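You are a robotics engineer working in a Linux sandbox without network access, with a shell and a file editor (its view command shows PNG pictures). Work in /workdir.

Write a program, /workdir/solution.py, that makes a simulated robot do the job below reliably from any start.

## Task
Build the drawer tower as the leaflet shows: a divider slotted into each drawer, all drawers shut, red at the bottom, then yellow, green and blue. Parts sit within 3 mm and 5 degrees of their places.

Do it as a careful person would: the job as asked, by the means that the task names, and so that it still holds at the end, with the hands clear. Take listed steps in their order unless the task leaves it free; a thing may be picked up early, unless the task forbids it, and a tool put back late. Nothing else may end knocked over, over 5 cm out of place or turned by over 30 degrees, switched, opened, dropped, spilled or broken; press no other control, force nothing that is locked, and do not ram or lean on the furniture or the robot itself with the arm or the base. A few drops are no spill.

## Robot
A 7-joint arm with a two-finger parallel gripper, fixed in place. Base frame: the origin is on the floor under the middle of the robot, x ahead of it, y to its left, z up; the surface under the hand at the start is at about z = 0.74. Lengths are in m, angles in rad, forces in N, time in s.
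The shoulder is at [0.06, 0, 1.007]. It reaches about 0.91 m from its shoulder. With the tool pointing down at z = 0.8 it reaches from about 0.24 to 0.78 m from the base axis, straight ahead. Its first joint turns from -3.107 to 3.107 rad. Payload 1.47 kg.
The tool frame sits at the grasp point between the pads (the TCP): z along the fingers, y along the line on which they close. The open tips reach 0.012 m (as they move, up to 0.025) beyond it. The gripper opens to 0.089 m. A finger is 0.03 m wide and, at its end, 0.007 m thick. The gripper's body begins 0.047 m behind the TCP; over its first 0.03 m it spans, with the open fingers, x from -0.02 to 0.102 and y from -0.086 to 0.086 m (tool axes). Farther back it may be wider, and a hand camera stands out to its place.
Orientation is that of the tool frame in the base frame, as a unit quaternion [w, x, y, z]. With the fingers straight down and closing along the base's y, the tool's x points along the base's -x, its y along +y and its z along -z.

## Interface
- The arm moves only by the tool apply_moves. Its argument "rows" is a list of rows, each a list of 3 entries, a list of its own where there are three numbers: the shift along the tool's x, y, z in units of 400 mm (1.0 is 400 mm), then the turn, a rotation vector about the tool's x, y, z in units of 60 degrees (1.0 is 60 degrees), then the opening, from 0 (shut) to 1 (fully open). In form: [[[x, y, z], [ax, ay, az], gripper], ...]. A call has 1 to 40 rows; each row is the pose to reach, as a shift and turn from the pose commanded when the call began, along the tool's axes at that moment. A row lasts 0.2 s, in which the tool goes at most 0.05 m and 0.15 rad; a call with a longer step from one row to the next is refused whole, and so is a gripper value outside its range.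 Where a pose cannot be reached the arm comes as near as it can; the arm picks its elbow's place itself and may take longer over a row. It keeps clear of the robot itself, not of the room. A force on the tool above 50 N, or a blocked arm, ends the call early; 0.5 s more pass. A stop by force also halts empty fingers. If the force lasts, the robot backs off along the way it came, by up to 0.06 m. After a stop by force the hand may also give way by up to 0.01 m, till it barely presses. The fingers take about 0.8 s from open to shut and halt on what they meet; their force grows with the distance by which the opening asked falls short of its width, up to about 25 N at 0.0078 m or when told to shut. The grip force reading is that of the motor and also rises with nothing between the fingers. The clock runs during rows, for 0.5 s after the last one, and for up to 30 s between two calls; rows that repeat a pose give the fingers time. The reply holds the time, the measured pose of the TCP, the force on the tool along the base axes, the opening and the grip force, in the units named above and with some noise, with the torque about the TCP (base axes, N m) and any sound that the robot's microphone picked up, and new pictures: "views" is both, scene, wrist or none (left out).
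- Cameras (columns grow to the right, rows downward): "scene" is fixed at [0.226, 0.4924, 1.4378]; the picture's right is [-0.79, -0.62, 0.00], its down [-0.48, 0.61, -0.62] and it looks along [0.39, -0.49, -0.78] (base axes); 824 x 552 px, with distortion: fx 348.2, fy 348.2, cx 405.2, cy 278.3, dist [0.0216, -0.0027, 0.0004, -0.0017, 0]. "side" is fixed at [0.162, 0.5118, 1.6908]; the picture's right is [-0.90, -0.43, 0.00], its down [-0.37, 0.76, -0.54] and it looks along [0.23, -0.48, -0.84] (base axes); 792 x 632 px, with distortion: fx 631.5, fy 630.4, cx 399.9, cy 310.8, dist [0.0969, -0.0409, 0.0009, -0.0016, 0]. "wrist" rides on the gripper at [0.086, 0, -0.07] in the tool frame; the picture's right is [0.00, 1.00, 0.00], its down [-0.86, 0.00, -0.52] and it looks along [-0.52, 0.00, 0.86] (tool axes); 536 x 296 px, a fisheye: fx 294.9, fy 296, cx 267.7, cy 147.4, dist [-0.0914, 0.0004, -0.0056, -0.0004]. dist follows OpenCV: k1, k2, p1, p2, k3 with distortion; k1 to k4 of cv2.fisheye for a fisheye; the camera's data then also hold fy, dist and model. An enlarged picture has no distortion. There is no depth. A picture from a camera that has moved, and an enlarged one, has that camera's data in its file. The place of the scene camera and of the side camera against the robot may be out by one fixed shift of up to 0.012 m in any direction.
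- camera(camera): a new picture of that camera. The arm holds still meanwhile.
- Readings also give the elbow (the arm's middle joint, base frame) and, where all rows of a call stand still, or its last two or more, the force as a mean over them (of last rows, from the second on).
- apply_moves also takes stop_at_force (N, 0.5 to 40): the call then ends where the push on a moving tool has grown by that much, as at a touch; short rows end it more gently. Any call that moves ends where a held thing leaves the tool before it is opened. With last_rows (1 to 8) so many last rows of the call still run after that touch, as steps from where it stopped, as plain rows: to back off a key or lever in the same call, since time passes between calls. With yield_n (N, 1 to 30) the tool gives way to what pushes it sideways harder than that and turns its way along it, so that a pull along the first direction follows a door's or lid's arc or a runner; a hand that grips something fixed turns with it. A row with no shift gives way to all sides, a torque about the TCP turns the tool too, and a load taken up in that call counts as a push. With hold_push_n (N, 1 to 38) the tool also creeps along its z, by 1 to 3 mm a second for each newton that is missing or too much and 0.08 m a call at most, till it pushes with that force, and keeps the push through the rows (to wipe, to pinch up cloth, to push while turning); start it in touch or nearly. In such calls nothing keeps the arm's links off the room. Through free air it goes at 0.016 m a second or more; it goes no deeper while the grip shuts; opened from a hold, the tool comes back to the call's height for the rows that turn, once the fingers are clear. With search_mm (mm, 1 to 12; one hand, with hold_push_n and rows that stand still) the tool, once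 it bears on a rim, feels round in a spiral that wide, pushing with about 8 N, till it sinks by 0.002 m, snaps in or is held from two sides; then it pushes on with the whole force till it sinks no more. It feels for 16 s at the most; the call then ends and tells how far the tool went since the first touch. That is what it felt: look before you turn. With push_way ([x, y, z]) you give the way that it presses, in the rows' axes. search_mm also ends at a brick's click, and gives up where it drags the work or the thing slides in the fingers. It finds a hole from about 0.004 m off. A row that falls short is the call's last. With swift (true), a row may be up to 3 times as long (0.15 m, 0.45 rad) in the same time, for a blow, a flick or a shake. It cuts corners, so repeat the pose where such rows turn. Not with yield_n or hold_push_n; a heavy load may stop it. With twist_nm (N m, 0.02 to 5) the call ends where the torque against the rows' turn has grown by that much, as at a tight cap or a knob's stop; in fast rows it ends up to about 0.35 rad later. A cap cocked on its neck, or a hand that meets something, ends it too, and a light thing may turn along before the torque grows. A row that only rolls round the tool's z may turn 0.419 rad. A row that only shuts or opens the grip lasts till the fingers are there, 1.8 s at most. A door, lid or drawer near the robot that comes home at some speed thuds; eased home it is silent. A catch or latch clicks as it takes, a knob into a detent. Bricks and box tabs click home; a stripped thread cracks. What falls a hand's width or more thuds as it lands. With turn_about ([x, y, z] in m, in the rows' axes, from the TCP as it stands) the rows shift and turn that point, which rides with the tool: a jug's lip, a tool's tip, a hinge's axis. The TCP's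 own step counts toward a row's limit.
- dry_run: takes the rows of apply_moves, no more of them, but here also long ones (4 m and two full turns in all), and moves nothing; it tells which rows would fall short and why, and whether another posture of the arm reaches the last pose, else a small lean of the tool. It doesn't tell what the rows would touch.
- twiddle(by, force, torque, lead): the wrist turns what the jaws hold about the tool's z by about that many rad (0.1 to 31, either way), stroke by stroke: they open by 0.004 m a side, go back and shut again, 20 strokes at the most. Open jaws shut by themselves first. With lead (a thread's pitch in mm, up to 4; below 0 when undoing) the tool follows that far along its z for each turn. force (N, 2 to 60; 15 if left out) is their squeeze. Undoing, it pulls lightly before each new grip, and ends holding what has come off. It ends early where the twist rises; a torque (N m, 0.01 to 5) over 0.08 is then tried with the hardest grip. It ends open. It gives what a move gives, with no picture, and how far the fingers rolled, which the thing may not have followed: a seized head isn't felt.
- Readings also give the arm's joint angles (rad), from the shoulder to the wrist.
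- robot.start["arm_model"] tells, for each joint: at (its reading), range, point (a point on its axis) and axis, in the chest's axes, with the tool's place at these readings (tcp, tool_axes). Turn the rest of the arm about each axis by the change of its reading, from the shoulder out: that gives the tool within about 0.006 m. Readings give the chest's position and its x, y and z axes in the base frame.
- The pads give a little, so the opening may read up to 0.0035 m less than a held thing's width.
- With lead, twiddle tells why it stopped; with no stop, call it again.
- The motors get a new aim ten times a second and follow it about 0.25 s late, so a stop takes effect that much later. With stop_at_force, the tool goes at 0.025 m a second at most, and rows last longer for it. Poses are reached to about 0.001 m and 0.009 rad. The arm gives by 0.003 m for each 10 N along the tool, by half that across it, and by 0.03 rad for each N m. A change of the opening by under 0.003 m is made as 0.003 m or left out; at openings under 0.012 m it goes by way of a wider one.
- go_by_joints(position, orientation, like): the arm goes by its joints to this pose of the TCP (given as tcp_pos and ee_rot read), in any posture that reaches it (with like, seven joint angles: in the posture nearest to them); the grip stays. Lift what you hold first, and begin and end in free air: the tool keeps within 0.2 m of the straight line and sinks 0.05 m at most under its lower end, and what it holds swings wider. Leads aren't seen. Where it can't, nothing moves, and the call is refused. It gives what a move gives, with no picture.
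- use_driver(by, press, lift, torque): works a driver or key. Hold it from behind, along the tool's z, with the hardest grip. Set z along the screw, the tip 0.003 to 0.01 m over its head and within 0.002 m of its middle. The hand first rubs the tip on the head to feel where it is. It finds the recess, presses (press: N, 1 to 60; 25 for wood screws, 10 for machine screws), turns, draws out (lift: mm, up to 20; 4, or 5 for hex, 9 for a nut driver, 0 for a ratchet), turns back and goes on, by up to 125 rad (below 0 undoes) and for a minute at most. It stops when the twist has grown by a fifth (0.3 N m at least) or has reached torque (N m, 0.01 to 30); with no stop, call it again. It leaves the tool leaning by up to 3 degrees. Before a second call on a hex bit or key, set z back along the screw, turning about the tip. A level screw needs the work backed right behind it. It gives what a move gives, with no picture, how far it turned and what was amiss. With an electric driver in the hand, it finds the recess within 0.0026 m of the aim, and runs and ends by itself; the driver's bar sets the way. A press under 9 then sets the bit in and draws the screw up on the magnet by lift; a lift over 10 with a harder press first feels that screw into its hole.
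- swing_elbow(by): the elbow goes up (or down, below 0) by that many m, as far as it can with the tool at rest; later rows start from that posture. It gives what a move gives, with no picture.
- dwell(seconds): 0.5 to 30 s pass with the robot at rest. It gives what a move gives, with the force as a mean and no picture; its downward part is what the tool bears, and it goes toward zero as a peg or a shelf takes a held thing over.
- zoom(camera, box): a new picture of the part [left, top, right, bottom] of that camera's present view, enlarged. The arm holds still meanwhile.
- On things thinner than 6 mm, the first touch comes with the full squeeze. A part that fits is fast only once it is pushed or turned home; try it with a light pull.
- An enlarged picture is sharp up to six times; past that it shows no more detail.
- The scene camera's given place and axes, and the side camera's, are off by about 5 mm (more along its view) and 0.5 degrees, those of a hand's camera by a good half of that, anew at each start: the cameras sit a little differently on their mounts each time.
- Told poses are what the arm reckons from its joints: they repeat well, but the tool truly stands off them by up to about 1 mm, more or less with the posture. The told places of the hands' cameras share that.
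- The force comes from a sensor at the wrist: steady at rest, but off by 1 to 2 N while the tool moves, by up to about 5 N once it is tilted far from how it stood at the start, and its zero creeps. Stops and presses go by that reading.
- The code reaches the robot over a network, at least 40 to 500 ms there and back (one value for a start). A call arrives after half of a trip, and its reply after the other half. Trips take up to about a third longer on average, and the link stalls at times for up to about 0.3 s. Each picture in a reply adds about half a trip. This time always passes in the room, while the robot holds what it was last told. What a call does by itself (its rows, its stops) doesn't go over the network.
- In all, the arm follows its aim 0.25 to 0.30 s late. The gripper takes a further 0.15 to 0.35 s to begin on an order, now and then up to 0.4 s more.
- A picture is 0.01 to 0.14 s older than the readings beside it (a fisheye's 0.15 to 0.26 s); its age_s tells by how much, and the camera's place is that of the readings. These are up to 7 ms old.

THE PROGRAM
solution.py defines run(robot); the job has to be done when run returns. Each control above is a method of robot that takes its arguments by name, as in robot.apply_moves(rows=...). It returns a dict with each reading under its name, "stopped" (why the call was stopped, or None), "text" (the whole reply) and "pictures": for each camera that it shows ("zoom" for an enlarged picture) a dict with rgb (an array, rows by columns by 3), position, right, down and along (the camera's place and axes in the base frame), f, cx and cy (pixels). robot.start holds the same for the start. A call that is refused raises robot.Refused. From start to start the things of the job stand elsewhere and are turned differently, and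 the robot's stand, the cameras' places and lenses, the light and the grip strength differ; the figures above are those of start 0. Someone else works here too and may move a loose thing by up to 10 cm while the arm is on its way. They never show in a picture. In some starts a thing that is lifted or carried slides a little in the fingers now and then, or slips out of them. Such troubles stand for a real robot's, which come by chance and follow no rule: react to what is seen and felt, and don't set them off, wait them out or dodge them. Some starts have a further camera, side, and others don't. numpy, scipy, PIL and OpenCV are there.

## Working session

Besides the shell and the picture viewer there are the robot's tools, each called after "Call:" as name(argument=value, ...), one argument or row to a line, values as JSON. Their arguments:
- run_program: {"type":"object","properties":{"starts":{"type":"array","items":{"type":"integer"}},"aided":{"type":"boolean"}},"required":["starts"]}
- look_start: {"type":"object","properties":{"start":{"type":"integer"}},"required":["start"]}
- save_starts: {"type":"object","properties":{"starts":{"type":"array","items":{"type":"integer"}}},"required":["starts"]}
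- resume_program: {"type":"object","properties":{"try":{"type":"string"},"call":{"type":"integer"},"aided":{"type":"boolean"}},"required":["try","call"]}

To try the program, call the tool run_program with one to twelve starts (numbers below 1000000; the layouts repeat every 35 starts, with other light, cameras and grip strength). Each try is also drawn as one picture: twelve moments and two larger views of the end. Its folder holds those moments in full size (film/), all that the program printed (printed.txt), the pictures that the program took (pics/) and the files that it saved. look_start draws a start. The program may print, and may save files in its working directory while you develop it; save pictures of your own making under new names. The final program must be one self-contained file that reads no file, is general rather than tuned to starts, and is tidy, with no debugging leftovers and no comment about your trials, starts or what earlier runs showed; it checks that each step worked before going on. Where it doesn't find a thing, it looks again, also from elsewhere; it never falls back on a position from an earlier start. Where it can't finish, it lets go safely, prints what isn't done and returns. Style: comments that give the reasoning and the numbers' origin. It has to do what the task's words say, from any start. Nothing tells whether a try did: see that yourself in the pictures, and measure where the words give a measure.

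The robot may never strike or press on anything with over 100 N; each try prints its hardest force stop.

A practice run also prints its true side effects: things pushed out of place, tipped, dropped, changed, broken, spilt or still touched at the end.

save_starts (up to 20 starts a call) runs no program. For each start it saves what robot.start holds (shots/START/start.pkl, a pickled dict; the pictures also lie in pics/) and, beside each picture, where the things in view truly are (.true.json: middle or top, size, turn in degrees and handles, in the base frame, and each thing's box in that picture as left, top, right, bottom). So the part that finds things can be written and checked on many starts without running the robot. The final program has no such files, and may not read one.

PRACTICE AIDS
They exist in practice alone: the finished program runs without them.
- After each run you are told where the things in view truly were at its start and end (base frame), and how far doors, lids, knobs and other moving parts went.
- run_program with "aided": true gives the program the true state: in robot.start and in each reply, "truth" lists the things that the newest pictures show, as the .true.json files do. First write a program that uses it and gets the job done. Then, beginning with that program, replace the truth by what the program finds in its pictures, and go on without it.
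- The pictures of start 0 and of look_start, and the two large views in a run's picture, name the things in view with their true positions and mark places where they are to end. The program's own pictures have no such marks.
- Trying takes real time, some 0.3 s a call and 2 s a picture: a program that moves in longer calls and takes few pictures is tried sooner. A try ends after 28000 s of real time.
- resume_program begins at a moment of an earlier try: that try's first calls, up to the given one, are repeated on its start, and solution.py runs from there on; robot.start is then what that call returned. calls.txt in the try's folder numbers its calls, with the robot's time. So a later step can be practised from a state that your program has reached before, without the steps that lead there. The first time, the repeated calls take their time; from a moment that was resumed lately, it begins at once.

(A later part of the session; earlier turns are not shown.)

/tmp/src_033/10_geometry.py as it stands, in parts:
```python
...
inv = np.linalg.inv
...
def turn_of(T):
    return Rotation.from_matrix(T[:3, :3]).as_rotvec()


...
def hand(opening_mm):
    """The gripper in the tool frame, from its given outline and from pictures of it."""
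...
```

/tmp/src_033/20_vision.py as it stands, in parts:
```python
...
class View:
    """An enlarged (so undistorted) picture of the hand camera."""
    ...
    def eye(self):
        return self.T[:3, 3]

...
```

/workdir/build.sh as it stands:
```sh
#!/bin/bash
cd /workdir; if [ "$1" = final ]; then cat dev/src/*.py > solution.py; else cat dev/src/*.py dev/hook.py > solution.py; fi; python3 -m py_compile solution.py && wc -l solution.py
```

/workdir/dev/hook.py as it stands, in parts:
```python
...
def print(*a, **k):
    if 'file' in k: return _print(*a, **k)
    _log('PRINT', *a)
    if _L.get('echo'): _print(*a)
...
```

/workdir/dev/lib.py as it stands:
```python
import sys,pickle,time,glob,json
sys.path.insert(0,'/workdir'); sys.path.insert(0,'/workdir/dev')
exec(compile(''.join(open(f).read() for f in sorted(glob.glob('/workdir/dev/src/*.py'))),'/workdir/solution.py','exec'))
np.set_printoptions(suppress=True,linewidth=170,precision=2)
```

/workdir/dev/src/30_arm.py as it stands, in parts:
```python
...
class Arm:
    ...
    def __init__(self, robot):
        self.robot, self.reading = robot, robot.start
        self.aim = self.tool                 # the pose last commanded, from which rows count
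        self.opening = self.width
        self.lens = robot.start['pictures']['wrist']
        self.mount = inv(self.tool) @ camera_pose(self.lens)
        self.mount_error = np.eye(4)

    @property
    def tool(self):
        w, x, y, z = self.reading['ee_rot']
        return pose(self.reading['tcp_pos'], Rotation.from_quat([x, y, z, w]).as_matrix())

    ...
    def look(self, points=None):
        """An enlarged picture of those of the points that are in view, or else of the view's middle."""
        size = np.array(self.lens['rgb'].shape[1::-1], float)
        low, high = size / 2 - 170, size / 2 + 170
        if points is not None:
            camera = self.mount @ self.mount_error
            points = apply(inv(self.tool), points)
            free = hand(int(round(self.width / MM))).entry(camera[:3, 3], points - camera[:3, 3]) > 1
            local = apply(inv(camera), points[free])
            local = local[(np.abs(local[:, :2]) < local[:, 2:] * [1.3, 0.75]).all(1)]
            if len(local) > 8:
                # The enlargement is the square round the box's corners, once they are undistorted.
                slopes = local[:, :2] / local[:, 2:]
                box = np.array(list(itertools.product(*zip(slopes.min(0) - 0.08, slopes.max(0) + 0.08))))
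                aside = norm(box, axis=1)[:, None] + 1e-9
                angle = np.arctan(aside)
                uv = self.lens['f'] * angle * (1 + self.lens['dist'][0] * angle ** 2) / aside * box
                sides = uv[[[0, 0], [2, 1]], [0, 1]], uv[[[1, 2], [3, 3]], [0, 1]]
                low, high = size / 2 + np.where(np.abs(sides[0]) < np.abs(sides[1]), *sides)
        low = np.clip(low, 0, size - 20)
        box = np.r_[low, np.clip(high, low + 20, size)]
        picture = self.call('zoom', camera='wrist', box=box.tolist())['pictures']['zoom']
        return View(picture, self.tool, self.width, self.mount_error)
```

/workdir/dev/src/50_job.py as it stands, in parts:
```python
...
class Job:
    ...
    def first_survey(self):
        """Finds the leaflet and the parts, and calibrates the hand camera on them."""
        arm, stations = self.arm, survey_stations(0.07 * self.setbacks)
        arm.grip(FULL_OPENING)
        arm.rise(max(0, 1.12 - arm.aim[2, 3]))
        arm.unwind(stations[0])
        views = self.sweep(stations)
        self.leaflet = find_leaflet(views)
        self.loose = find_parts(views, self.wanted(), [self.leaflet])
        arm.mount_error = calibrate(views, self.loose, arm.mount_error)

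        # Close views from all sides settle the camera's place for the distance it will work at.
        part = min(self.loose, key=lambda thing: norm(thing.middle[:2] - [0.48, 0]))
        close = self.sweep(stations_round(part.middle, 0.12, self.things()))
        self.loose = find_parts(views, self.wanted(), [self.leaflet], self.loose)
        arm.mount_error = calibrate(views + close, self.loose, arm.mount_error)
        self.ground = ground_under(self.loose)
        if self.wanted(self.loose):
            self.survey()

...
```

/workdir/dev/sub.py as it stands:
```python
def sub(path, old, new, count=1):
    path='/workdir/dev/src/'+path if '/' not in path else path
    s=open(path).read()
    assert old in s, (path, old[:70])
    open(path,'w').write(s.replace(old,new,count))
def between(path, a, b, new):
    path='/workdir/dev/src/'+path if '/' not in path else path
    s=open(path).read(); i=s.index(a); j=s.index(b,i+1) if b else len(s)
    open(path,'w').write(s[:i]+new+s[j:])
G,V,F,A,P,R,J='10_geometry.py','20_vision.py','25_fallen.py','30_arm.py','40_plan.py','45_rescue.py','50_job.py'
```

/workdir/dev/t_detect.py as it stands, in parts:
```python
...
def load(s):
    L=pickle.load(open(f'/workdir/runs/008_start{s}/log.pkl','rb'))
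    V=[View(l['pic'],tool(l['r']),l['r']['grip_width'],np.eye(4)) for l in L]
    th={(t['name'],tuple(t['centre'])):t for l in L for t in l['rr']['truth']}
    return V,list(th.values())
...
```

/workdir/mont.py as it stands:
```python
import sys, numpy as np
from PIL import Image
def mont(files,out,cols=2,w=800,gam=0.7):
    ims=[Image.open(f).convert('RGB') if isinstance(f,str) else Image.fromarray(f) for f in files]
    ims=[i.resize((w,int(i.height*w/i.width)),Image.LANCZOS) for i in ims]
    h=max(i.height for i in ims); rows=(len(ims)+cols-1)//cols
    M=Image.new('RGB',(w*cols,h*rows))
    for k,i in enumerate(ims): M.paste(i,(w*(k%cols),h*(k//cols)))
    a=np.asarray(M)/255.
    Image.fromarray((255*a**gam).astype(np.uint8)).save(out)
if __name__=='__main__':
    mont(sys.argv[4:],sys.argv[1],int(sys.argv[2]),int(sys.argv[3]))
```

```bash
cd /workdir; f=runs/033_start81/log.txt; (sed -n 30,43p $f; echo; sed -n 136,168p $f; echo; sed -n 255,292p $f; echo; sed -n 436,486p $f) | cut -c1-175; cat runs/033_start81/calls.txt | head -3
```

```text
    fit v[14] sight plate m=0.73 seen=0.55 f=623 d [ 0.2 -0.9  0.   0.   0.   1.1]
    fit v[14] sight plate m=0.73 seen=0.55 f=623 d [ 0.2  0.1  0.5  0.   0.  -0.6]
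> pick frame  ('grip', array([45.6,  0. , 42.5]), 0.0) cpu 33
  t=109 grip/pick n=2 z=0.8318 err [-0.   0.3  0.3  1.8 -1.   0. ] F [0.0, 0.2, 0.1] w 0.0185 j3 -0.18 j6 0.66 j7 -2.22  
  t=114 go/travel n=23 z=0.8350 err [-0.1 -0.1  0.2  4.  -1.9  5.2] F [0.6, 0.0, 0.0] w 0.0185 j3 -0.35 j6 0.82 j7 -0.32  
    fit v[15] pick frame m=0.63 seen=0.66 f=588 d [-0.1 -0.2 -0.   0.   0.   1.3]
    fit v[15] pick frame m=0.56 seen=0.66 f=588 d [ 0.1  0.2 -0.   0.   0.   1.3]
  t=117 go/line n=2 z=0.8350 err [ 0.1 -0.3  0.2  4.  -1.9  3.9] F [0.4, 0.0, -0.2] w 0.0185 j3 -0.35 j6 0.82 j7 -0.32  
  t=120 feel/pick n=14 z=0.7823 err [-0.1 -0.1 -0.1  4.  -1.9  3.9] F [0.5, -0.1, 0.1] w 0.0185 j3 -0.31 j6 0.70 j7 -0.36  
  t=122 grip/pick n=2 z=0.7824 err [-0.1 -0.1 -0.   4.  -1.9  3.9] F [0.7, 0.1, 0.6] w 0.0112 j3 -0.31 j6 0.70 j7 -0.36  
  t=124 grip/let_go n=2 z=0.7824 err [-0.2 -0.1 -0.   4.  -1.9  3.9] F [0.5, -0.2, 0.2] w 0.0179 j3 -0.31 j6 0.70 j7 -0.36  
  t=126 go/line n=6 z=0.8276 err [-0.1  0.   0.2  4.  -1.9  3.9] F [0.3, 0.1, -0.2] w 0.0179 j3 -0.34 j6 0.80 j7 -0.33  
PRINT Setback: the fingers did not close on the frame.
> regroup cpu 33

  t=302 go/travel n=19 z=0.8566 err [ 0.3  0.4 -0.5  0.   0.  -1.6] F [0.3, -0.5, -0.2] w 0.0127 j3 -0.02 j6 0.74 j7 -0.72  
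    fit v[43] sight frame m=0.77 seen=0.34 f=537 d [-0.1  0.4 -0.3  0.   0.  -0.4]
    fit v[43] sight frame m=0.77 seen=0.34 f=537 d [-0.1  0.3  0.   0.   0.  -0.5]
    fit v[43] sight frame m=0.77 seen=0.34 f=537 d [-0.1  0.1 -0.3  0.   0.   0.1]
    fit v[43] sight drawer m=0.72 seen=0.50 f=537 d [-0.2  3.5 -0.   0.   0.  -1. ]
    fit v[43] sight drawer m=0.28 seen=0.48 f=537 d [-0.2 -0.8 -0.1  0.   0.  -0.3]
    fit v[43] sight drawer m=0.72 seen=0.50 f=537 d [-0.  -0.  -0.   0.   0.  -0.3]
> pick divider  ('grip', array([-0. , -0. , 38.4]), 0.0) cpu 50
  t=304 grip/pick n=2 z=0.8566 err [ 0.2  0.4 -0.3  0.   0.  -1.6] F [0.2, -0.3, -0.4] w 0.0127 j3 -0.02 j6 0.74 j7 -0.72  
  t=309 go/travel n=21 z=0.8389 err [-0.6 -0.5 -0.1  1.2  1.6  2.4] F [0.6, -0.5, -0.3] w 0.0127 j3 -0.40 j6 1.11 j7 0.24  
    fit v[44] pick block m=0.65 seen=0.74 f=507 d [ 0.5 -0.2  0.2  0.   0.  -1.1]
  t=312 go/line n=2 z=0.8392 err [-0.1 -0.1 -0.   1.2  1.6  3.5] F [0.9, -0.2, -0.5] w 0.0127 j3 -0.40 j6 1.11 j7 0.25  
  t=315 feel/pick n=15 z=0.7829 err [-0.1 -0.6  0.3  1.2  1.6  3.5] F [0.4, -0.6, -0.2] w 0.0127 j3 -0.37 j6 1.00 j7 0.23  
  t=317 grip/pick n=2 z=0.7825 err [-0.3 -0.3 -0.1  1.2  1.6  3.5] F [0.6, -0.4, -0.3] w 0.0023 j3 -0.37 j6 1.00 j7 0.23  
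  t=320 go/pick n=10 z=0.8600 err [ 0.1 -0.4  0.4  1.2  1.6  0.7] F [0.5, -0.7, -0.1] w 0.0023 j3 -0.40 j6 1.16 j7 0.25  
    fit v[45] measure_load divider m=0.87 seen=0.26 f=780 d [ 0.  -0.9 -0.   0.  -0.   2. ]
> build_in divider  cpu 50
  t=330 go/travel n=39 z=0.8568 err [ 0.3 -0.1  0.2 -1.6  0.  -1.7] F [0.4, -0.3, -0.3] w 0.0023 j3 -0.26 j6 0.74 j7 -0.67  
    fit v[46] measure_load divider m=0.81 seen=0.26 f=780 d [ 0.   0.8  0.   0.  -0.  -1.8]
    fit v[46] build_in drawer m=0.81 seen=0.18 f=780 d [ 0.1 -0.4  0.   0.   0.   0.6]
  t=332 go/line n=2 z=0.8568 err [ 0.3 -0.1  0.2 -1.6  0.  -4.2] F [0.5, -0.3, -0.2] w 0.0023 j3 -0.26 j6 0.74 j7 -0.67  
  t=334 feel/lower n=6 z=0.8338 err [-0.   0.1  0.2 -1.6  0.  -4.2] F [0.2, -0.8, 0.0] w 0.0023 j3 -0.27 j6 0.66 j7 -0.68  
    fit v[47] measure_load divider m=0.89 seen=0.26 f=780 d [ 0.   0.7  0.   0.  -0.   0.6]
  t=337 go/line n=2 z=0.8302 err [-0.2  0.2 -0.4 -1.6  0.  -3.2] F [0.3, -0.5, -0.2] w 0.0023 j3 -0.27 j6 0.65 j7 -0.68  
  t=338 go/settle n=4 z=0.8303 err [-0.1  0.2 -0.3 -1.6  0.   0.7] F [0.6, -0.5, -0.2] w 0.0023 j3 -0.27 j6 0.65 j7 -0.68  
  t=342 feel/lower n=10 z=0.7963 err [ 0.3  0.1  3.7 -1.1 -1.9  0.7] F [0.4, -0.4, 0.4] w 0.0023 j3 -0.27 j6 0.52 j7 -0.71 stopped in row 10: the force on the tool changed by 
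    fit v[48] measure_load divider m=0.74 seen=0.03 f=780 d [ 0.   0.5 -0.  -0.   0.  -0.5]
  t=344 grip/let_go n=2 z=0.7963 err [-0.1  0.   0.  -1.6  0.   0.7] F [0.3, -0.8, 0.0] w 0.0127 j3 -0.27 j6 0.52 j7 -0.71  
  t=346 go/line n=6 z=0.8416 err [-0.5 -0.   0.3 -1.1 -1.9  0.7] F [0.6, -0.3, 0.0] w 0.0127 j3 -0.26 j6 0.69 j7 -0.68  
    fit v[49] build_in divider m=0.91 seen=0.55 f=937 d [ 0.8 -0.4  0.1 -2.7 -1.1  0.6]
> sight frame   ('grip', array([45.6, -0. , 42.5]), 0.0) cpu 51
  t=349 grip/sight n=2 z=0.8414 err [-0.4 -0.  -0.  -1.6  0.   0.7] F [0.4, -0.5, -0.2] w 0.0127 j3 -0.26 j6 0.69 j7 -0.68  
  t=354 go/travel n=19 z=0.8719 err [-0.5 -0.   0.1 -1.8  1.  -0.5] F [0.2, -0.6, -0.3] w 0.0127 j3 -0.12 j6 0.79 j7 0.94  

  t=471 go/travel n=19 z=0.8969 err [-0.3  0.3  0.2 -1.4 -0.4 -1.3] F [0.4, -0.6, 0.0] w 0.0127 j3 -0.27 j6 0.74 j7 -0.77  
    fit v[67] sight frame m=0.52 seen=0.38 f=557 d [-0.7  0.4 -0.3  0.   0.  -0.2]
    fit v[67] sight frame m=0.51 seen=0.38 f=557 d [-0.6  0.3  0.   0.   0.  -0.7]
    fit v[67] sight frame m=0.52 seen=0.38 f=557 d [-0.1  0.1 -0.4  0.   0.   0.6]
    fit v[67] sight drawer m=0.66 seen=0.54 f=557 d [-0.   3.5 -0.   0.   0.   1. ]
    fit v[67] sight drawer m=0.24 seen=0.53 f=557 d [-0.1  0.3 -0.2  0.   0.   1.9]
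    fit v[67] sight drawer m=0.66 seen=0.54 f=557 d [-0.   0.  -0.   0.   0.   0.2]
> pick divider  ('grip', array([ 2.6, -0. , 38.2]), 0.02) cpu 56
  t=473 grip/pick n=2 z=0.8968 err [-0.3  0.2  0.1 -1.4 -0.4 -1.3] F [0.5, -0.6, -0.1] w 0.0127 j3 -0.27 j6 0.74 j7 -0.77  
  t=479 go/travel n=24 z=0.8419 err [ 0.2  0.3  0.7  0.2  2.  -0.4] F [0.6, -0.1, 0.2] w 0.0127 j3 -0.56 j6 0.97 j7 0.33  
  t=480 swing j3 -0.56 -> -0.45 [-0.5  0.  -1.1] 
    fit v[68] pick block m=0.67 seen=0.67 f=536 d [0.1 0.3 0.5 0.  0.  0.8]
    fit v[68] pick block m=0.57 seen=0.69 f=536 d [-0.1 -0.2  0.3  0.   0.   0.5]
  t=482 go/line n=2 z=0.8422 err [-0.   0.1  0.8  0.1  2.  -1.2] F [0.5, -0.1, 0.0] w 0.0127 j3 -0.46 j6 0.95 j7 0.37  
  t=486 feel/pick n=15 z=0.7827 err [-0.  -0.8  0.1  0.1  2.  -1.2] F [0.5, -0.2, 0.7] w 0.0127 j3 -0.42 j6 0.84 j7 0.36  
  t=488 grip/pick n=2 z=0.7830 err [-0.1 -0.8  0.4  0.1  2.  -1.2] F [0.5, -0.2, 0.5] w 0.0023 j3 -0.42 j6 0.84 j7 0.36  
  t=491 go/pick n=9 z=0.8599 err [-0.5  0.4  0.3  0.1  2.  -1.2] F [0.4, -0.3, 0.0] w 0.0023 j3 -0.46 j6 0.99 j7 0.38  
    fit v[69] measure_load divider m=0.89 seen=0.27 f=766 d [ 0.  -1.2 -0.   0.  -0.   0.5]
> build_in divider  cpu 56
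  t=499 go/travel n=30 z=0.8965 err [ 0.1  0.3 -0.1 -1.6  1.  -1.7] F [0.5, -0.2, 0.0] w 0.0023 j3 -0.18 j6 0.74 j7 -0.81  
    fit v[70] measure_load divider m=0.86 seen=0.26 f=766 d [ 0.   0.7  0.   0.  -0.  -0.3]
    fit v[70] build_in drawer m=0.79 seen=0.30 f=766 d [ 0.2 -0.   0.   0.   0.   0.6]
  t=501 go/line n=2 z=0.8965 err [ 0.1  0.2 -0.1 -1.5  1.1 -4.2] F [0.2, -0.1, 0.1] w 0.0023 j3 -0.18 j6 0.74 j7 -0.81  
  t=503 feel/lower n=6 z=0.8734 err [ 0.3 -0.3 -0.2 -1.6  1.  -1.7] F [0.5, -0.3, 0.2] w 0.0023 j3 -0.19 j6 0.66 j7 -0.83  
    fit v[71] measure_load divider m=0.88 seen=0.27 f=766 d [-0.   0.5  0.  -0.   0.   0.3]
  t=506 go/line n=2 z=0.8704 err [-0.3 -0.4 -0.2 -3.6  0.4 -1.9] F [0.1, -0.3, 0.0] w 0.0023 j3 -0.19 j6 0.65 j7 -0.83  
  t=507 feel/lower n=10 z=0.8649 err [ 0.7 -0.2 32.3 -1.6  1.  -1.7] F [0.2, -0.3, 0.9] w 0.0023 j3 -0.19 j6 0.63 j7 -0.84 stopped in row 4: the force on the tool changed by a
    fit v[72] measure_load divider m=0.83 seen=0.25 f=766 d [ 0.   0.9  0.   0.  -0.  -0.1]
  t=509 go/line n=2 z=0.8734 err [-0.6 -0.3 -0.2 -1.6  1.  -1.7] F [0.2, -0.2, 0.3] w 0.0023 j3 -0.19 j6 0.66 j7 -0.83  
  t=510 feel/lower n=1 z=0.8733 err [ 0.1 -0.5 -0.3 -3.6  0.4 -1.9] F [0.2, -0.1, 0.3] w 0.0023 j3 -0.19 j6 0.66 j7 -0.83  
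    fit v[73] measure_load divider m=0.86 seen=0.27 f=766 d [ 0.   0.4 -0.  -0.   0.  -0.3]
  t=512 go/line n=2 z=0.8705 err [ 0.2 -0.1 -0.1 -3.6  0.4 -1.9] F [0.5, -0.4, 0.3] w 0.0023 j3 -0.19 j6 0.65 j7 -0.83  
  t=515 feel/lower n=10 z=0.8368 err [ 0.2 -0.3  4.2 -1.5  1.1 -4.2] F [0.2, -0.3, 0.9] w 0.0023 j3 -0.21 j6 0.53 j7 -0.87 stopped in row 10: the force on the tool changed by 
    fit v[74] measure_load divider m=0.65 seen=0.07 f=766 d [ 0.   0.5  0.  -0.  -0.  -0. ]
  t=518 grip/let_go n=2 z=0.8368 err [ 0.1  0.   0.  -1.5  1.1 -4.2] F [0.3, -0.3, 0.6] w 0.0127 j3 -0.21 j6 0.53 j7 -0.87  
  t=520 go/line n=6 z=0.8819 err [-0.4  0.8  0.1 -1.6  1.  -1.7] F [0.2, -0.4, 0.2] w 0.0127 j3 -0.19 j6 0.69 j7 -0.82  
    fit v[75] build_in divider m=0.86 seen=0.59 f=949 d [-0.7 -2.3  1.1 -1.6  2.  -3.2]
PRINT Setback: the divider does not sit in its place.

    fit v[118] sight frame m=0.59 seen=0.39 f=556 d [-0.6  0.3 -0.2  0.   0.   0.3]
    fit v[118] sight frame m=0.59 seen=0.39 f=556 d [-0.5  0.2  0.   0.   0.   0.3]
    fit v[118] sight frame m=0.59 seen=0.39 f=556 d [-0.1  0.  -0.2  0.   0.  -0. ]
    fit v[118] sight drawer m=0.68 seen=0.55 f=556 d [-0.4  3.2 -0.   0.   0.   1.7]
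    fit v[118] sight drawer m=0.27 seen=0.53 f=556 d [-0.4  0.2 -0.1  0.   0.   2.5]
    fit v[118] sight drawer m=0.68 seen=0.55 f=556 d [-0.   0.  -0.   0.   0.   0.3]
> pick divider  ('grip', array([ 2.6, -0. , 38.2]), 0.02) cpu 95
  t=853 grip/pick n=2 z=0.9366 err [-0.2 -0.  -0.  -2.1 -0.8  2. ] F [-0.2, -0.2, -0.1] w 0.0127 j3 0.49 j6 0.95 j7 -1.09  
  t=860 go/travel n=27 z=0.8412 err [-0.   0.3  0.2  0.   2.3  1.8] F [-0.3, -0.2, 0.1] w 0.0127 j3 -0.08 j6 0.87 j7 0.49  
    fit v[119] pick block m=0.65 seen=0.68 f=538 d [ 0.6  0.5  0.4  0.   0.  -1.9]
    fit v[119] pick block m=0.44 seen=0.64 f=538 d [-0.6 -0.6  0.1  0.   0.  -1.8]
  t=862 go/line n=2 z=0.8412 err [ 0.6 -0.2 -0.1  0.   2.3  3.7] F [-0.4, -0.1, 0.2] w 0.0127 j3 -0.08 j6 0.87 j7 0.49  
  t=866 feel/pick n=15 z=0.7829 err [-0.1 -0.6  0.4  0.   2.3  3.7] F [0.1, 0.1, 0.1] w 0.0127 j3 -0.08 j6 0.76 j7 0.50  
  t=868 grip/pick n=2 z=0.7825 err [-0.2 -0.5 -0.   0.2  1.6 -6.2] F [-0.2, -0.3, 0.0] w 0.0023 j3 -0.09 j6 0.76 j7 0.50  
  t=871 go/pick n=10 z=0.8597 err [-0.8 -0.2  0.2  0.2  1.6 -6.2] F [-0.3, -0.2, -0.2] w 0.0023 j3 -0.10 j6 0.91 j7 0.49  
    fit v[120] measure_load divider m=0.88 seen=0.27 f=763 d [ 0.  -1.2  0.  -0.  -0.   1.4]
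> build_in divider  cpu 95
  t=880 go/travel n=32 z=0.9360 err [-0.1  0.3 -0.4 -1.2 -3.2  1. ] F [-0.5, -0.2, -0.2] w 0.0023 j3 0.20 j6 0.90 j7 -0.97  
    fit v[121] measure_load divider m=0.81 seen=0.27 f=763 d [ 0.   0.8  0.   0.   0.  -0.1]
    fit v[121] build_in drawer m=0.77 seen=0.31 f=763 d [0.4 0.  0.  0.  0.  0.9]
  t=882 go/line n=2 z=0.9360 err [ 0.   0.2 -0.4 -1.2 -3.2  1. ] F [-0.3, -0.2, -0.1] w 0.0023 j3 0.20 j6 0.90 j7 -0.97  
  t=884 feel/lower n=6 z=0.9134 err [-0.1  0.1 -0.  -1.8 -1.3  1.1] F [-0.5, 0.1, -0.4] w 0.0023 j3 0.21 j6 0.83 j7 -0.98  
    fit v[122] measure_load divider m=0.84 seen=0.27 f=763 d [ 0.   0.6  0.  -0.   0.   0.1]
  t=886 go/line n=2 z=0.9106 err [ 0.2 -0.   0.2 -1.2 -3.2  1. ] F [-0.3, -0.2, -0.3] w 0.0023 j3 0.21 j6 0.81 j7 -0.98  
  t=888 feel/lower n=10 z=0.9042 err [-0.2  0.1 31.8 -1.8 -1.3  1.1] F [-0.6, -0.1, -0.1] w 0.0023 j3 0.21 j6 0.79 j7 -0.98 stopped in row 3: the force on the tool changed by 
    fit v[123] measure_load divider m=0.71 seen=0.27 f=763 d [ 0.   1.1 -0.  -0.   0.  -0.4]
  t=890 go/line n=2 z=0.9138 err [-0.4  0.1  0.4 -1.2 -3.2  1. ] F [-0.4, -0.2, -0.4] w 0.0023 j3 0.20 j6 0.83 j7 -0.98  
  t=891 feel/lower n=1 z=0.9137 err [ 0.6 -0.3  0.3 -1.8 -1.3  1.1] F [-0.3, -0.2, -0.5] w 0.0023 j3 0.20 j6 0.83 j7 -0.97  
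    fit v[124] measure_load divider m=0.82 seen=0.27 f=763 d [ 0.   0.5 -0.   0.   0.   0.2]
  t=893 go/line n=2 z=0.9105 err [ 0.7 -0.2  0.1 -1.2 -3.2  1. ] F [-0.6, -0.2, -0.2] w 0.0023 j3 0.20 j6 0.81 j7 -0.98  
  t=895 feel/lower n=10 z=0.9044 err [ 0.8 -0.4 32.  -1.2 -3.2  1. ] F [-0.5, -0.3, 0.3] w 0.0023 j3 0.20 j6 0.79 j7 -0.98 stopped in row 4: the force on the tool changed by a
    fit v[125] measure_load divider m=0.71 seen=0.25 f=763 d [ 0.   0.8  0.  -0.  -0.  -0. ]
  t=897 go/line n=2 z=0.9134 err [-0.2 -0.1 -0.  -1.2 -3.2  1. ] F [0.0, 0.1, -0.4] w 0.0023 j3 0.20 j6 0.82 j7 -0.97  
  t=898 feel/lower n=1 z=0.9132 err [ 0.3  0.4 -0.2 -1.2 -3.2  1. ] F [-0.1, 0.0, -0.3] w 0.0023 j3 0.20 j6 0.82 j7 -0.97  
    fit v[126] measure_load divider m=0.84 seen=0.27 f=763 d [-0.   0.6  0.   0.   0.   0. ]
  t=900 go/line n=2 z=0.9112 err [ 0.2  0.5  0.8 -1.2 -3.2  1. ] F [-0.2, 0.1, -0.2] w 0.0023 j3 0.20 j6 0.81 j7 -0.97  
  t=903 feel/lower n=10 z=0.8800 err [ 0.4 -0.   7.6 -1.8 -1.3  1.1] F [-0.5, 0.0, 1.3] w 0.0023 j3 0.20 j6 0.70 j7 -0.98 stopped in row 10: the force on the tool changed by a
  t=904 feel/lower n=2 z=0.8799 err [-0.4 -0.1  7.5 -3.7 -1.8  0.9] F [-0.5, -0.3, 0.7] w 0.0023 j3 0.20 j6 0.70 j7 -0.98 stopped in row 2: the force on the tool changed by as
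    fit v[127] measure_load divider m=0.63 seen=0.09 f=763 d [ 0.   0.4  0.  -0.   0.  -0.7]
  t=907 grip/let_go n=2 z=0.8799 err [-0.1  0.   0.  -1.8 -1.3  1.1] F [-0.5, 0.0, 0.0] w 0.0127 j3 0.20 j6 0.70 j7 -0.98  
  t=909 go/line n=6 z=0.9246 err [-0.2  0.3 -0.3 -3.7 -1.8  0.9] F [-0.3, -0.2, -0.3] w 0.0127 j3 0.18 j6 0.86 j7 -0.96  
    fit v[128] build_in divider m=0.87 seen=0.56 f=959 d [ 1.  -1.8 -0.  -2.  -0.9 -1.2]
> sight frame   ('grip', array([45.6,  0. , 42.5]), 0.0) cpu 96
  t=911 grip/sight n=2 z=0.9245 err [-0.1  0.2 -0.3 -1.8 -1.3  1.1] F [-0.4, -0.2, -0.3] w 0.0127 j3 0.18 j6 0.86 j7 -0.96  
  t=916 go/travel n=19 z=0.9518 err [ 0.1  0.3  0.  -1.  -1.8  2.5] F [-0.1, -0.1, 0.1] w 0.0127 j3 0.08 j6 1.04 j7 -2.25  
    fit v[129] sight frame m=0.79 seen=0.47 f=666 d [ 0.7 -0.2 -0.4  0.   0.  -1.3]
    fit v[129] sight frame m=0.77 seen=0.48 f=666 d [ 0.7 -0.2  0.   0.   0.  -0.8]
    fit v[129] sight frame m=0.79 seen=0.47 f=666 d [-0.1 -0.1 -0.4  0.   0.  -0.5]
    fit v[129] sight drawer m=0.68 seen=0.46 f=666 d [ 0.6  1.3 -0.2  0.   0.   1.7]
    fit v[129] sight drawer m=0.42 seen=0.51 f=666 d [ 0.8  4.  -0.   0.   0.   1.4]
> push_home green drawer green drawer  cpu 97
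1 1.2 s apply_moves
2 4.3 s apply_moves
3 8.6 s go_by_joints
```

```bash
cd /workdir/dev; OMP_NUM_THREADS=1 python3 ov.py 033_start81 69 70 69r 70r
```

```text
(no output)
```

View /workdir/m1.png

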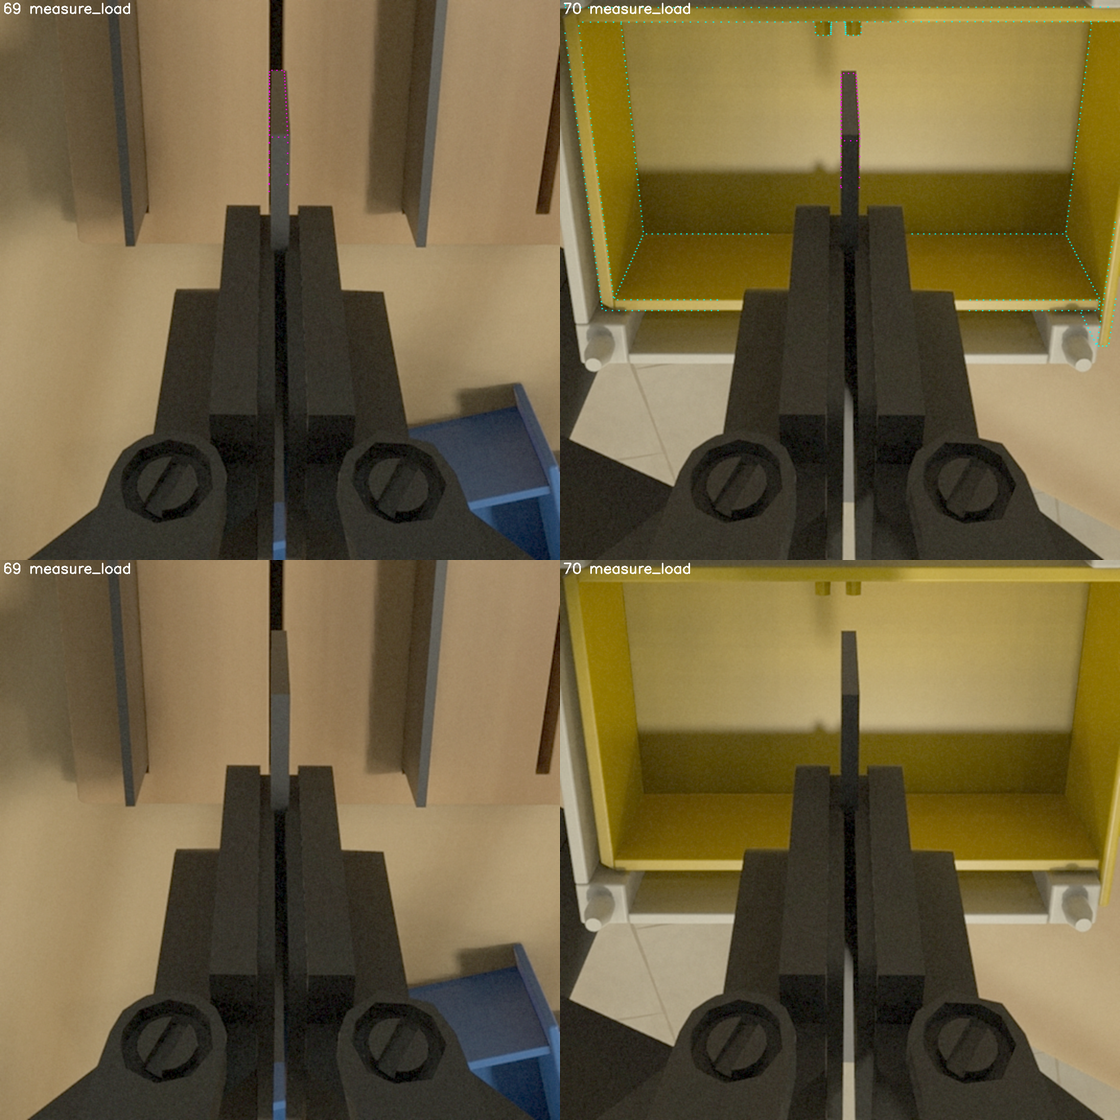

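```bash
cd /workdir/dev; cat > /tmp/r81.py <<'E'
from lib import *
V=pickle.load(open('/workdir/runs/033_start81/views.pkl','rb'))
for i in (45,46,47,69,70,71,72,73,120,121,122):
    r=V[i]; f=r['fits'][0]; t=inv(r['tool'])
    print(i,'start',(t@f[2])[:3,3]*1e3,'fit',(t@f[3])[:3,3]*1e3,'load',r['load'][1][:3,3]*1e3,'told',(t@r['told'])[:3,3]*1e3,turn_of(t@r['told'])*1e3,r['centre'],r['f'])
print(r['M'][:3,3]*1e3,turn_of(r['M'])*1e3)
E
PYTHONPATH=.:$PYTHONPATH OMP_NUM_THREADS=1 python3 /tmp/r81.py; grep -n "class View" -A62 src/20_vision.py
```

```text
45 start [-0.19  0.   38.28] fit [-0.19 -0.9  38.28] load [-0.19 -0.   38.28] told [ 86.3   -1.3  -69.84] [-426.53 -425.48 1528.  ] [254.1 137.4] 779.9
46 start [-0.19 -0.   38.28] fit [-0.19  0.81 38.28] load [-0.19 -0.9  38.28] told [ 86.95   0.79 -70.01] [-424.33 -425.48 1530.97] [262.1 137.4] 779.9
47 start [-0.19  0.   38.28] fit [-0.19  0.71 38.28] load [-0.19 -0.9  38.28] told [ 86.78   0.47 -69.91] [-424.76 -425.08 1528.63] [262.1 137.4] 779.9
69 start [-3.95  0.   38.38] fit [-3.95 -1.21 38.38] load [-3.95 -0.   38.38] told [ 86.49  -1.13 -69.71] [-426.35 -425.69 1529.81] [255.1 124.9] 765.8
70 start [-3.95  0.   38.38] fit [-3.95  0.72 38.38] load [-3.95 -1.21 38.38] told [ 87.22   0.57 -69.92] [-426.57 -426.47 1531.18] [264.3 124.9] 765.8
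71 start [-3.95  0.   38.38] fit [-3.95  0.5  38.38] load [-3.95 -1.21 38.38] told [ 86.92   0.27 -69.87] [-426.99 -426.02 1530.79] [264.3 124.9] 765.8
72 start [-3.95  0.   38.38] fit [-3.95  0.88 38.38] load [-3.95 -1.21 38.38] told [ 87.03   0.68 -69.95] [-426.66 -425.94 1530.77] [264.3 124.9] 765.8
73 start [-3.95 -0.   38.38] fit [-3.95  0.41 38.38] load [-3.95 -1.21 38.38] told [ 87.6    0.4  -69.81] [-424.8  -426.99 1530.68] [264.3 124.9] 765.8
120 start [-3.53 -0.   38.04] fit [-3.53 -1.17 38.04] load [-3.53 -0.   38.04] told [ 86.49  -1.49 -69.9 ] [-426.49 -425.06 1527.85] [256.1 125.9] 763.2
121 start [-3.53  0.   38.04] fit [-3.53  0.77 38.04] load [-3.53 -1.17 38.04] told [ 87.26   0.6  -69.93] [-425.95 -426.46 1529.49] [264.1 125.9] 763.2
122 start [-3.53 -0.   38.04] fit [-3.53  0.59 38.04] load [-3.53 -1.17 38.04] told [ 87.15   0.34 -70.1 ] [-425.43 -424.77 1529.73] [264.1 125.9] 763.2
[-1.33  2.86 -2.24] [ 5.55 -2.51 -5.18]
9:class View:
10-    """An enlarged (so undistorted) picture of the hand camera."""
11-
12-    def __init__(self, picture, tool, opening, mount_error):
13-        self.rgb = picture['rgb']
14-        self.f, self.centre = picture['f'], np.array([picture['cx'], picture['cy']])
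15-        self.told = camera_pose(picture)
16-        self.T = self.told @ mount_error
17-        self.tool = tool
18-        # The square root evens out edges in light and in shade; the blur takes off the grain.
19-        root = 16 * np.sqrt(self.rgb.astype(np.float32) + 4)
20-        self.image = cv2.GaussianBlur(root, (0, 0), 0.8)
21-        self.grain = max(0.4, float(np.median(norm(self.image[:, 2:] - self.image[:, :-2], axis=2))))
22-        self.open = self._past_hand(opening)
23-
24-    def _past_hand(self, opening, cell=4):
25-        """Which pixels the gripper leaves free, with a margin of two cells."""
26-        rows, cols = self.rgb.shape[:2]
27-        v, u = np.mgrid[cell / 2:rows:cell, cell / 2:cols:cell]
28-        camera = inv(self.tool) @ self.T
29-        rays = np.c_[(np.c_[u.ravel(), v.ravel()] - self.centre) / self.f, np.ones(u.size)]
30-        hit = hand(int(round(opening / MM))).entry(camera[:3, 3], rays @ camera[:3, :3].T) < np.inf
31-        hit = cv2.dilate(hit.reshape(u.shape).astype(np.uint8), np.ones((5, 5), np.uint8))
32-        hit[[0, -1]] = hit[:, [0, -1]] = 1
33-        return cv2.resize(hit, (cols, rows), interpolation=cv2.INTER_NEAREST) == 0
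34-
35-    @property
36-    def eye(self):
37-        return self.T[:3, 3]
38-
39-    def project(self, points):
40-        local = apply(inv(self.T), points)
41-        return local[:, :2] / np.maximum(local[:, 2:], 1e-3) * self.f + self.centre
42-
43-    def shows(self, points, blockers):
44-        """Which points are in the picture and hidden by neither the hand nor a blocker."""
45-        last = np.array(self.open.shape[::-1]) - 1
46-        u, v = np.clip(np.round(self.project(points)), 0, last).astype(int).T
47-        seen = self.open[v, u] & (apply(inv(self.T), points)[:, 2] > 0.02)
48-        for thing in blockers:
49-            index = np.flatnonzero(seen)
50-            rays = points[index] - self.eye
51-            length = norm(rays, axis=1)
52-            to_middle = thing.middle - self.eye
53-            near = norm(np.cross(rays, to_middle), axis=1) < thing.shape.radius * length
54-            if near.any():
55-                back = inv(thing.T)
56-                entry = thing.shape.entry(apply(back, self.eye), rays[near] @ back[:3, :3].T)
57-                seen[index[near]] = entry > 1 - 0.6 * MM / length[near]
58-        return seen
59-
60-    def sample(self, uv):
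61-        uv = uv.astype(np.float32)
62-        return cv2.remap(self.image, uv[..., 0], uv[..., 1], cv2.INTER_LINEAR, borderMode=cv2.BORDER_REPLICATE)
63-
64-    def to_plane(self, picture, grid):
65-        """The picture as seen on a level plane; grid takes (column, row, 1) to that plane's points."""
66-        back = inv(self.T)
67-        lens = np.array([[self.f, 0, self.centre[0]], [0, self.f, self.centre[1]], [0, 0, 1]])
68-        H = lens @ (back[:3, :3] @ grid + np.outer(back[:3, 3], UP))
69-        return cv2.warpPerspective(picture, H, MAP_SIZE, flags=cv2.INTER_LINEAR | cv2.WARP_INVERSE_MAP)
70-
71-
```

```bash
cd /workdir/dev; cat > /tmp/r81b.py <<'E'
from lib import *
for run in ('033_start81','033_start82','033_start50','033_start53'):
    V=pickle.load(open(f'/workdir/runs/{run}/views.pkl','rb'))
    R=np.array([r['tool'][:3,:3] for r in V]); d=np.array([r['told'][:3,3]-r['tool'][:3,3] for r in V])
    loc=np.einsum('nji,nj->ni',R,d)
    print(run,'mean',loc.mean(0)*1e3,'sd',loc.std(0)*1e3)
    Aa=np.concatenate([R,np.tile(np.eye(3),(len(R),1,1))],2).reshape(-1,6)
    x=np.linalg.lstsq(Aa,d.ravel(),rcond=None)[0]; res=(d.ravel()-Aa@x).reshape(-1,3)
    print('   tool-fixed',x[:3]*1e3,'base-fixed',x[3:]*1e3,'res',res.std(0)*1e3)
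    P=np.array([r['tool'][:3,3] for r in V]); P=P-P.mean(0)
    Aa=np.concatenate([R,np.tile(np.eye(3),(len(R),1,1))]+[np.eye(3)[None]*P[:,k,None,None] for k in range(3)],2).reshape(-1,15)
    x=np.linalg.lstsq(Aa,d.ravel(),rcond=None)[0]; res=(d.ravel()-Aa@x).reshape(-1,3)
    print('   tool-fixed',x[:3]*1e3,'base-fixed',x[3:6]*1e3,'lin',x[6:]*1e3,'res',res.std(0)*1e3)
E
PYTHONPATH=.:$PYTHONPATH OMP_NUM_THREADS=1 python3 /tmp/r81b.py; grep -n "match" src/10_geometry.py
```

```text
033_start81 mean [ 86.66   0.05 -69.75] sd [0.6  0.75 0.32]
   tool-fixed [ 86.24   0.01 -69.86] base-fixed [1.04 0.14 0.07] res [0.19 0.19 0.19]
   tool-fixed [ 86.25   0.02 -69.94] base-fixed [ 1.05  0.14 -0.01] lin [ 0.54  0.3  -0.16 -0.02  0.04  0.1   0.11  0.13 -0.03] res [0.19 0.19 0.19]
033_start82 mean [ 85.97   0.26 -69.92] sd [0.44 0.43 0.23]
   tool-fixed [ 86.25   0.01 -69.89] base-fixed [-0.66 -0.21 -0.01] res [0.16 0.17 0.19]
   tool-fixed [ 86.24   0.01 -69.93] base-fixed [-0.65 -0.21 -0.05] lin [-0.42  0.35  0.32 -0.   -0.03  0.02  0.12 -0.02  0.25] res [0.16 0.16 0.19]
033_start50 mean [ 86.77  -0.28 -69.85] sd [0.35 0.57 0.22]
   tool-fixed [ 86.27   0.   -69.88] base-fixed [0.67 0.53 0.01] res [0.17 0.19 0.17]
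   tool-fixed [ 86.26  -0.   -69.92] base-fixed [ 0.67  0.53 -0.03] lin [-0.1  -0.01 -0.16 -0.13  0.04  0.01  0.09 -0.24  0.2 ] res [0.16 0.19 0.17]
033_start53 mean [ 86.24  -0.53 -69.93] sd [0.5  0.33 0.22]
   tool-fixed [ 86.26   0.04 -69.84] base-fixed [0.34 0.72 0.11] res [0.18 0.16 0.19]
   tool-fixed [ 86.25   0.04 -69.78] base-fixed [0.34 0.72 0.17] lin [-0.2  -0.1  -0.22  0.01  0.04  0.14 -0.28  0.24 -0.17] res [0.17 0.16 0.18]
3:Every part is modelled as a few boxes. The hand camera finds the parts by matching the edges of
258:        self.match = 0.0                 # of the picture that gave this pose in the hand
```

```bash
cd /workdir/dev; cat > /tmp/r81c.py <<'E'
from lib import *
for run in sorted(glob.glob('/workdir/runs/033_start*')):
    V=pickle.load(open(f'{run}/views.pkl','rb'))
    R=np.array([r['told'][:3,:3] for r in V]); d=np.array([r['told'][:3,3]-r['tool'][:3,3] for r in V])
    Aa=np.concatenate([R,np.tile(np.eye(3)[:,:2],(len(R),1,1))],2).reshape(-1,5)
    x=np.linalg.lstsq(Aa,d.ravel(),rcond=None)[0]; res=(d.ravel()-Aa@x).reshape(-1,3)
    x14=np.linalg.lstsq(Aa[:42],d.ravel()[:42],rcond=None)[0]
    print(run[-2:],'cam-fixed',x[:3]*1e3,'base-fixed',x[3:]*1e3,x14[3:]*1e3,'res',res.std(0)*1e3,'M',V[-1]['M'][:3,3]*1e3)
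E
PYTHONPATH=.:$PYTHONPATH OMP_NUM_THREADS=1 python3 /tmp/r81c.py; grep -n "def calibrate" -A42 src/20_vision.py; grep -n "def camera_pose" -A5 src/*.py
```

```text
50 cam-fixed [   0.04  -37.67 -104.45] base-fixed [0.65 0.54] [0.65 0.56] res [0.16 0.16 0.16] M [-0.07  0.63 -5.65]
51 cam-fixed [   0.01  -37.66 -104.42] base-fixed [ 0.82 -0.75] [ 0.87 -0.82] res [0.15 0.16 0.15] M [ 3.15  1.03 -0.01]
52 cam-fixed [  -0.06  -37.67 -104.48] base-fixed [-0.85  0.21] [-0.88  0.28] res [0.17 0.16 0.15] M [-0.21  2.6   0.9 ]
53 cam-fixed [   0.08  -37.69 -104.45] base-fixed [0.37 0.69] [0.39 0.76] res [0.18 0.15 0.17] M [ 2.52  0.57 -3.66]
54 cam-fixed [   0.06  -37.7  -104.42] base-fixed [ 0.52 -0.64] [ 0.44 -0.59] res [0.17 0.16 0.17] M [-0.37  0.73  0.55]
80 cam-fixed [  -0.06  -37.68 -104.45] base-fixed [-0.28 -0.77] [-0.24 -0.76] res [0.19 0.15 0.18] M [-2.32 -2.08 -1.83]
81 cam-fixed [  -0.04  -37.65 -104.46] base-fixed [1.03 0.13] [1.03 0.17] res [0.19 0.19 0.19] M [-1.33  2.86 -2.24]
82 cam-fixed [  -0.06  -37.72 -104.35] base-fixed [-0.54 -0.23] [-0.43 -0.27] res [0.15 0.16 0.2 ] M [ 0.87 -1.15 -3.86]
83 cam-fixed [  -0.1   -37.64 -104.47] base-fixed [-0.73 -0.64] [-0.73 -0.71] res [0.16 0.17 0.18] M [0.3  1.25 5.06]
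84 cam-fixed [  -0.05  -37.65 -104.44] base-fixed [ 1.03 -0.02] [ 1.16 -0.02] res [0.15 0.15 0.17] M [-0.23  2.2  -6.26]
217:def calibrate(views, things, mount_error):
218-    """The hand camera's true place on its mount, from things that several views show.
219-
220-    The told place is off by a few mm. Such an error moves a thing differently in views that are
221-    turned differently, so it can be solved for along with the things' places on the table. In the
222-    first round each thing is fitted to each view alone, so that the right edges are paired.
223-    """
224-    doubt = np.diag([3 * MM, 3 * MM, 5 * MM, 0.006, 0.006, 0.006])
225-    basis = on_level(8 * MM, 0.05)
226-    for first, reach in ((True, 1.2 * MM), (False, 1.2 * MM), (False, 0.8 * MM), (False, 0.5 * MM), (False, 0.5 * MM)):
227-        gains, found, scales = [], [], []
228-        for (k, thing), view in itertools.product(enumerate(things), views):
229-            others, T = [t for t in things if t is not thing], thing.T
230-            if first:
231-                alone = Fit(thing.shape, T, [view], basis, others)
232-                if alone.match < 0.3 or alone.seen < 0.25:
233-                    continue
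234-                T = alone.T
235-            e = Edges(view, thing.shape, T, others, 2 * reach)
236-            if e.count >= 8:
237-                motion = e.motion(thing.middle)
238-                gain = np.zeros((e.count, 6 + 3 * len(things)))
239-                gain[:, :6] = -e.motion(view.eye) @ np.kron(np.eye(2), view.T[:3, :3]) @ doubt
240-                gain[:, 6 + 3 * k:9 + 3 * k] = motion @ basis
241-                offset, strength = e.nearest(reach)
242-                offset += motion @ np.r_[apply(T, thing.shape.middle) - thing.middle, turn_of(T @ inv(thing.T))]
243-                gains.append(gain)
244-                found.append((offset, strength))
245-                scales.append(e.scale)
246-        if not gains:
247-            raise Trouble('the parts are not seen well enough to calibrate the hand camera')
248-        so_far = np.r_[inv(doubt) @ np.r_[mount_error[:3, 3], turn_of(mount_error)], np.zeros(3 * len(things))]
249-        change = robust_solve(np.vstack(gains), *np.hstack(found),
250-                              np.maximum(np.hstack(scales) * reach / 2, 0.5), so_far, rounds=15 if first else 5)
251-        mount_error = mount_error @ twist(doubt @ change[:6])
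252-        for view in views:
253-            view.T = view.told @ mount_error
254-        for thing, part in zip(things, change[6:].reshape(-1, 3)):
255-            thing.T = moved(thing.T, thing.middle, basis @ part)
256-    return mount_error
257-
258-
259-# ---------------------------------------------------------------- finding things on the table
src/20_vision.py:4:def camera_pose(picture):
src/20_vision.py-5-    axes = np.array([picture['right'], picture['down'], picture['along']]).T
src/20_vision.py-6-    return pose(picture['position'], Rotation.from_matrix(axes).as_matrix())
src/20_vision.py-7-
src/20_vision.py-8-
src/20_vision.py-9-class View:
```

```bash
cd /workdir/dev; cat > /tmp/ed.py <<'E'
from sub import *
sub(V,'def calibrate(views, things, mount_error):','''def told_offset(views):
    """By how much the camera's told place stands off the tool's across the table, apart from its mount.

    The two readings disagree by about a millimetre; unlike the mount, that does not turn with the hand.
    """
    terms = np.vstack([np.c_[view.told[:3, :3], np.eye(3)[:, :2]] for view in views])
    gaps = np.concatenate([view.told[:3, 3] - view.tool[:3, 3] for view in views])
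    return np.r_[np.linalg.lstsq(terms, gaps, rcond=None)[0][3:], 0]


def calibrate(views, things, mount_error):''')
sub(A,"        self.mount_error = np.eye(4)\n","        self.mount_error, self.told_offset = np.eye(4), np.zeros(3)\n")
sub(A,"        return View(picture, self.tool, self.width, self.mount_error)","""        picture = dict(picture, position=picture['position'] - self.told_offset)
        return View(picture, self.tool, self.width, self.mount_error)""")
sub(J,"""        arm.mount_error = calibrate(views + close, self.loose, arm.mount_error)
""","""        arm.mount_error = calibrate(views + close, self.loose, arm.mount_error)
        arm.told_offset += told_offset(views + close)
""")
E
PYTHONPATH=.:$PYTHONPATH python3 /tmp/ed.py; cd ..; ./build.sh; awk 'length>120' dev/src/*.py; cat dev/ev.sh sm.sh
```

```text
2384 solution.py
#!/bin/bash
# events of runs: dev/ev.sh 017 [width]
for d in /workdir/runs/$1*; do echo "== $(basename $d) $(grep END $d/log.txt)"; grep -E "^DROP|^PRINT|^> (reach_down|drag|topple|upend|shift|make_room|put_down)|Error|left the tool" $d/log.txt | grep -v "(injected)" | sed -E 's/^PRINT //; s/^> ([a-z_]+).*/[\1]/; s/ m [0-9.]+ n [0-9.]+ s [0-9.]+ c [0-9.]+ k [0-9.]+//; s/found w/f/; s/^  t=([0-9]+) .*left the tool.*/NATURAL t=\1/' | cut -c1-${2:-110} | tr '\n' ';' | sed 's/DROP/\nDROP/g; s/NATURAL/\nNATURAL/g'; echo; done
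#!/bin/bash
# summary of runs: ./sm.sh 010
for d in /workdir/runs/$1_start*; do echo "== $(basename $d) $(grep END $d/log.txt) parks $(grep -c '> park' $d/log.txt) feels $(grep -c 'feel/build_in\|feel/lower' $d/log.txt)"; grep -E "Trouble|Setback|Not built|Error|Refused|not done|left the|thud" $d/log.txt | cut -c1-${2:-200}; done
```

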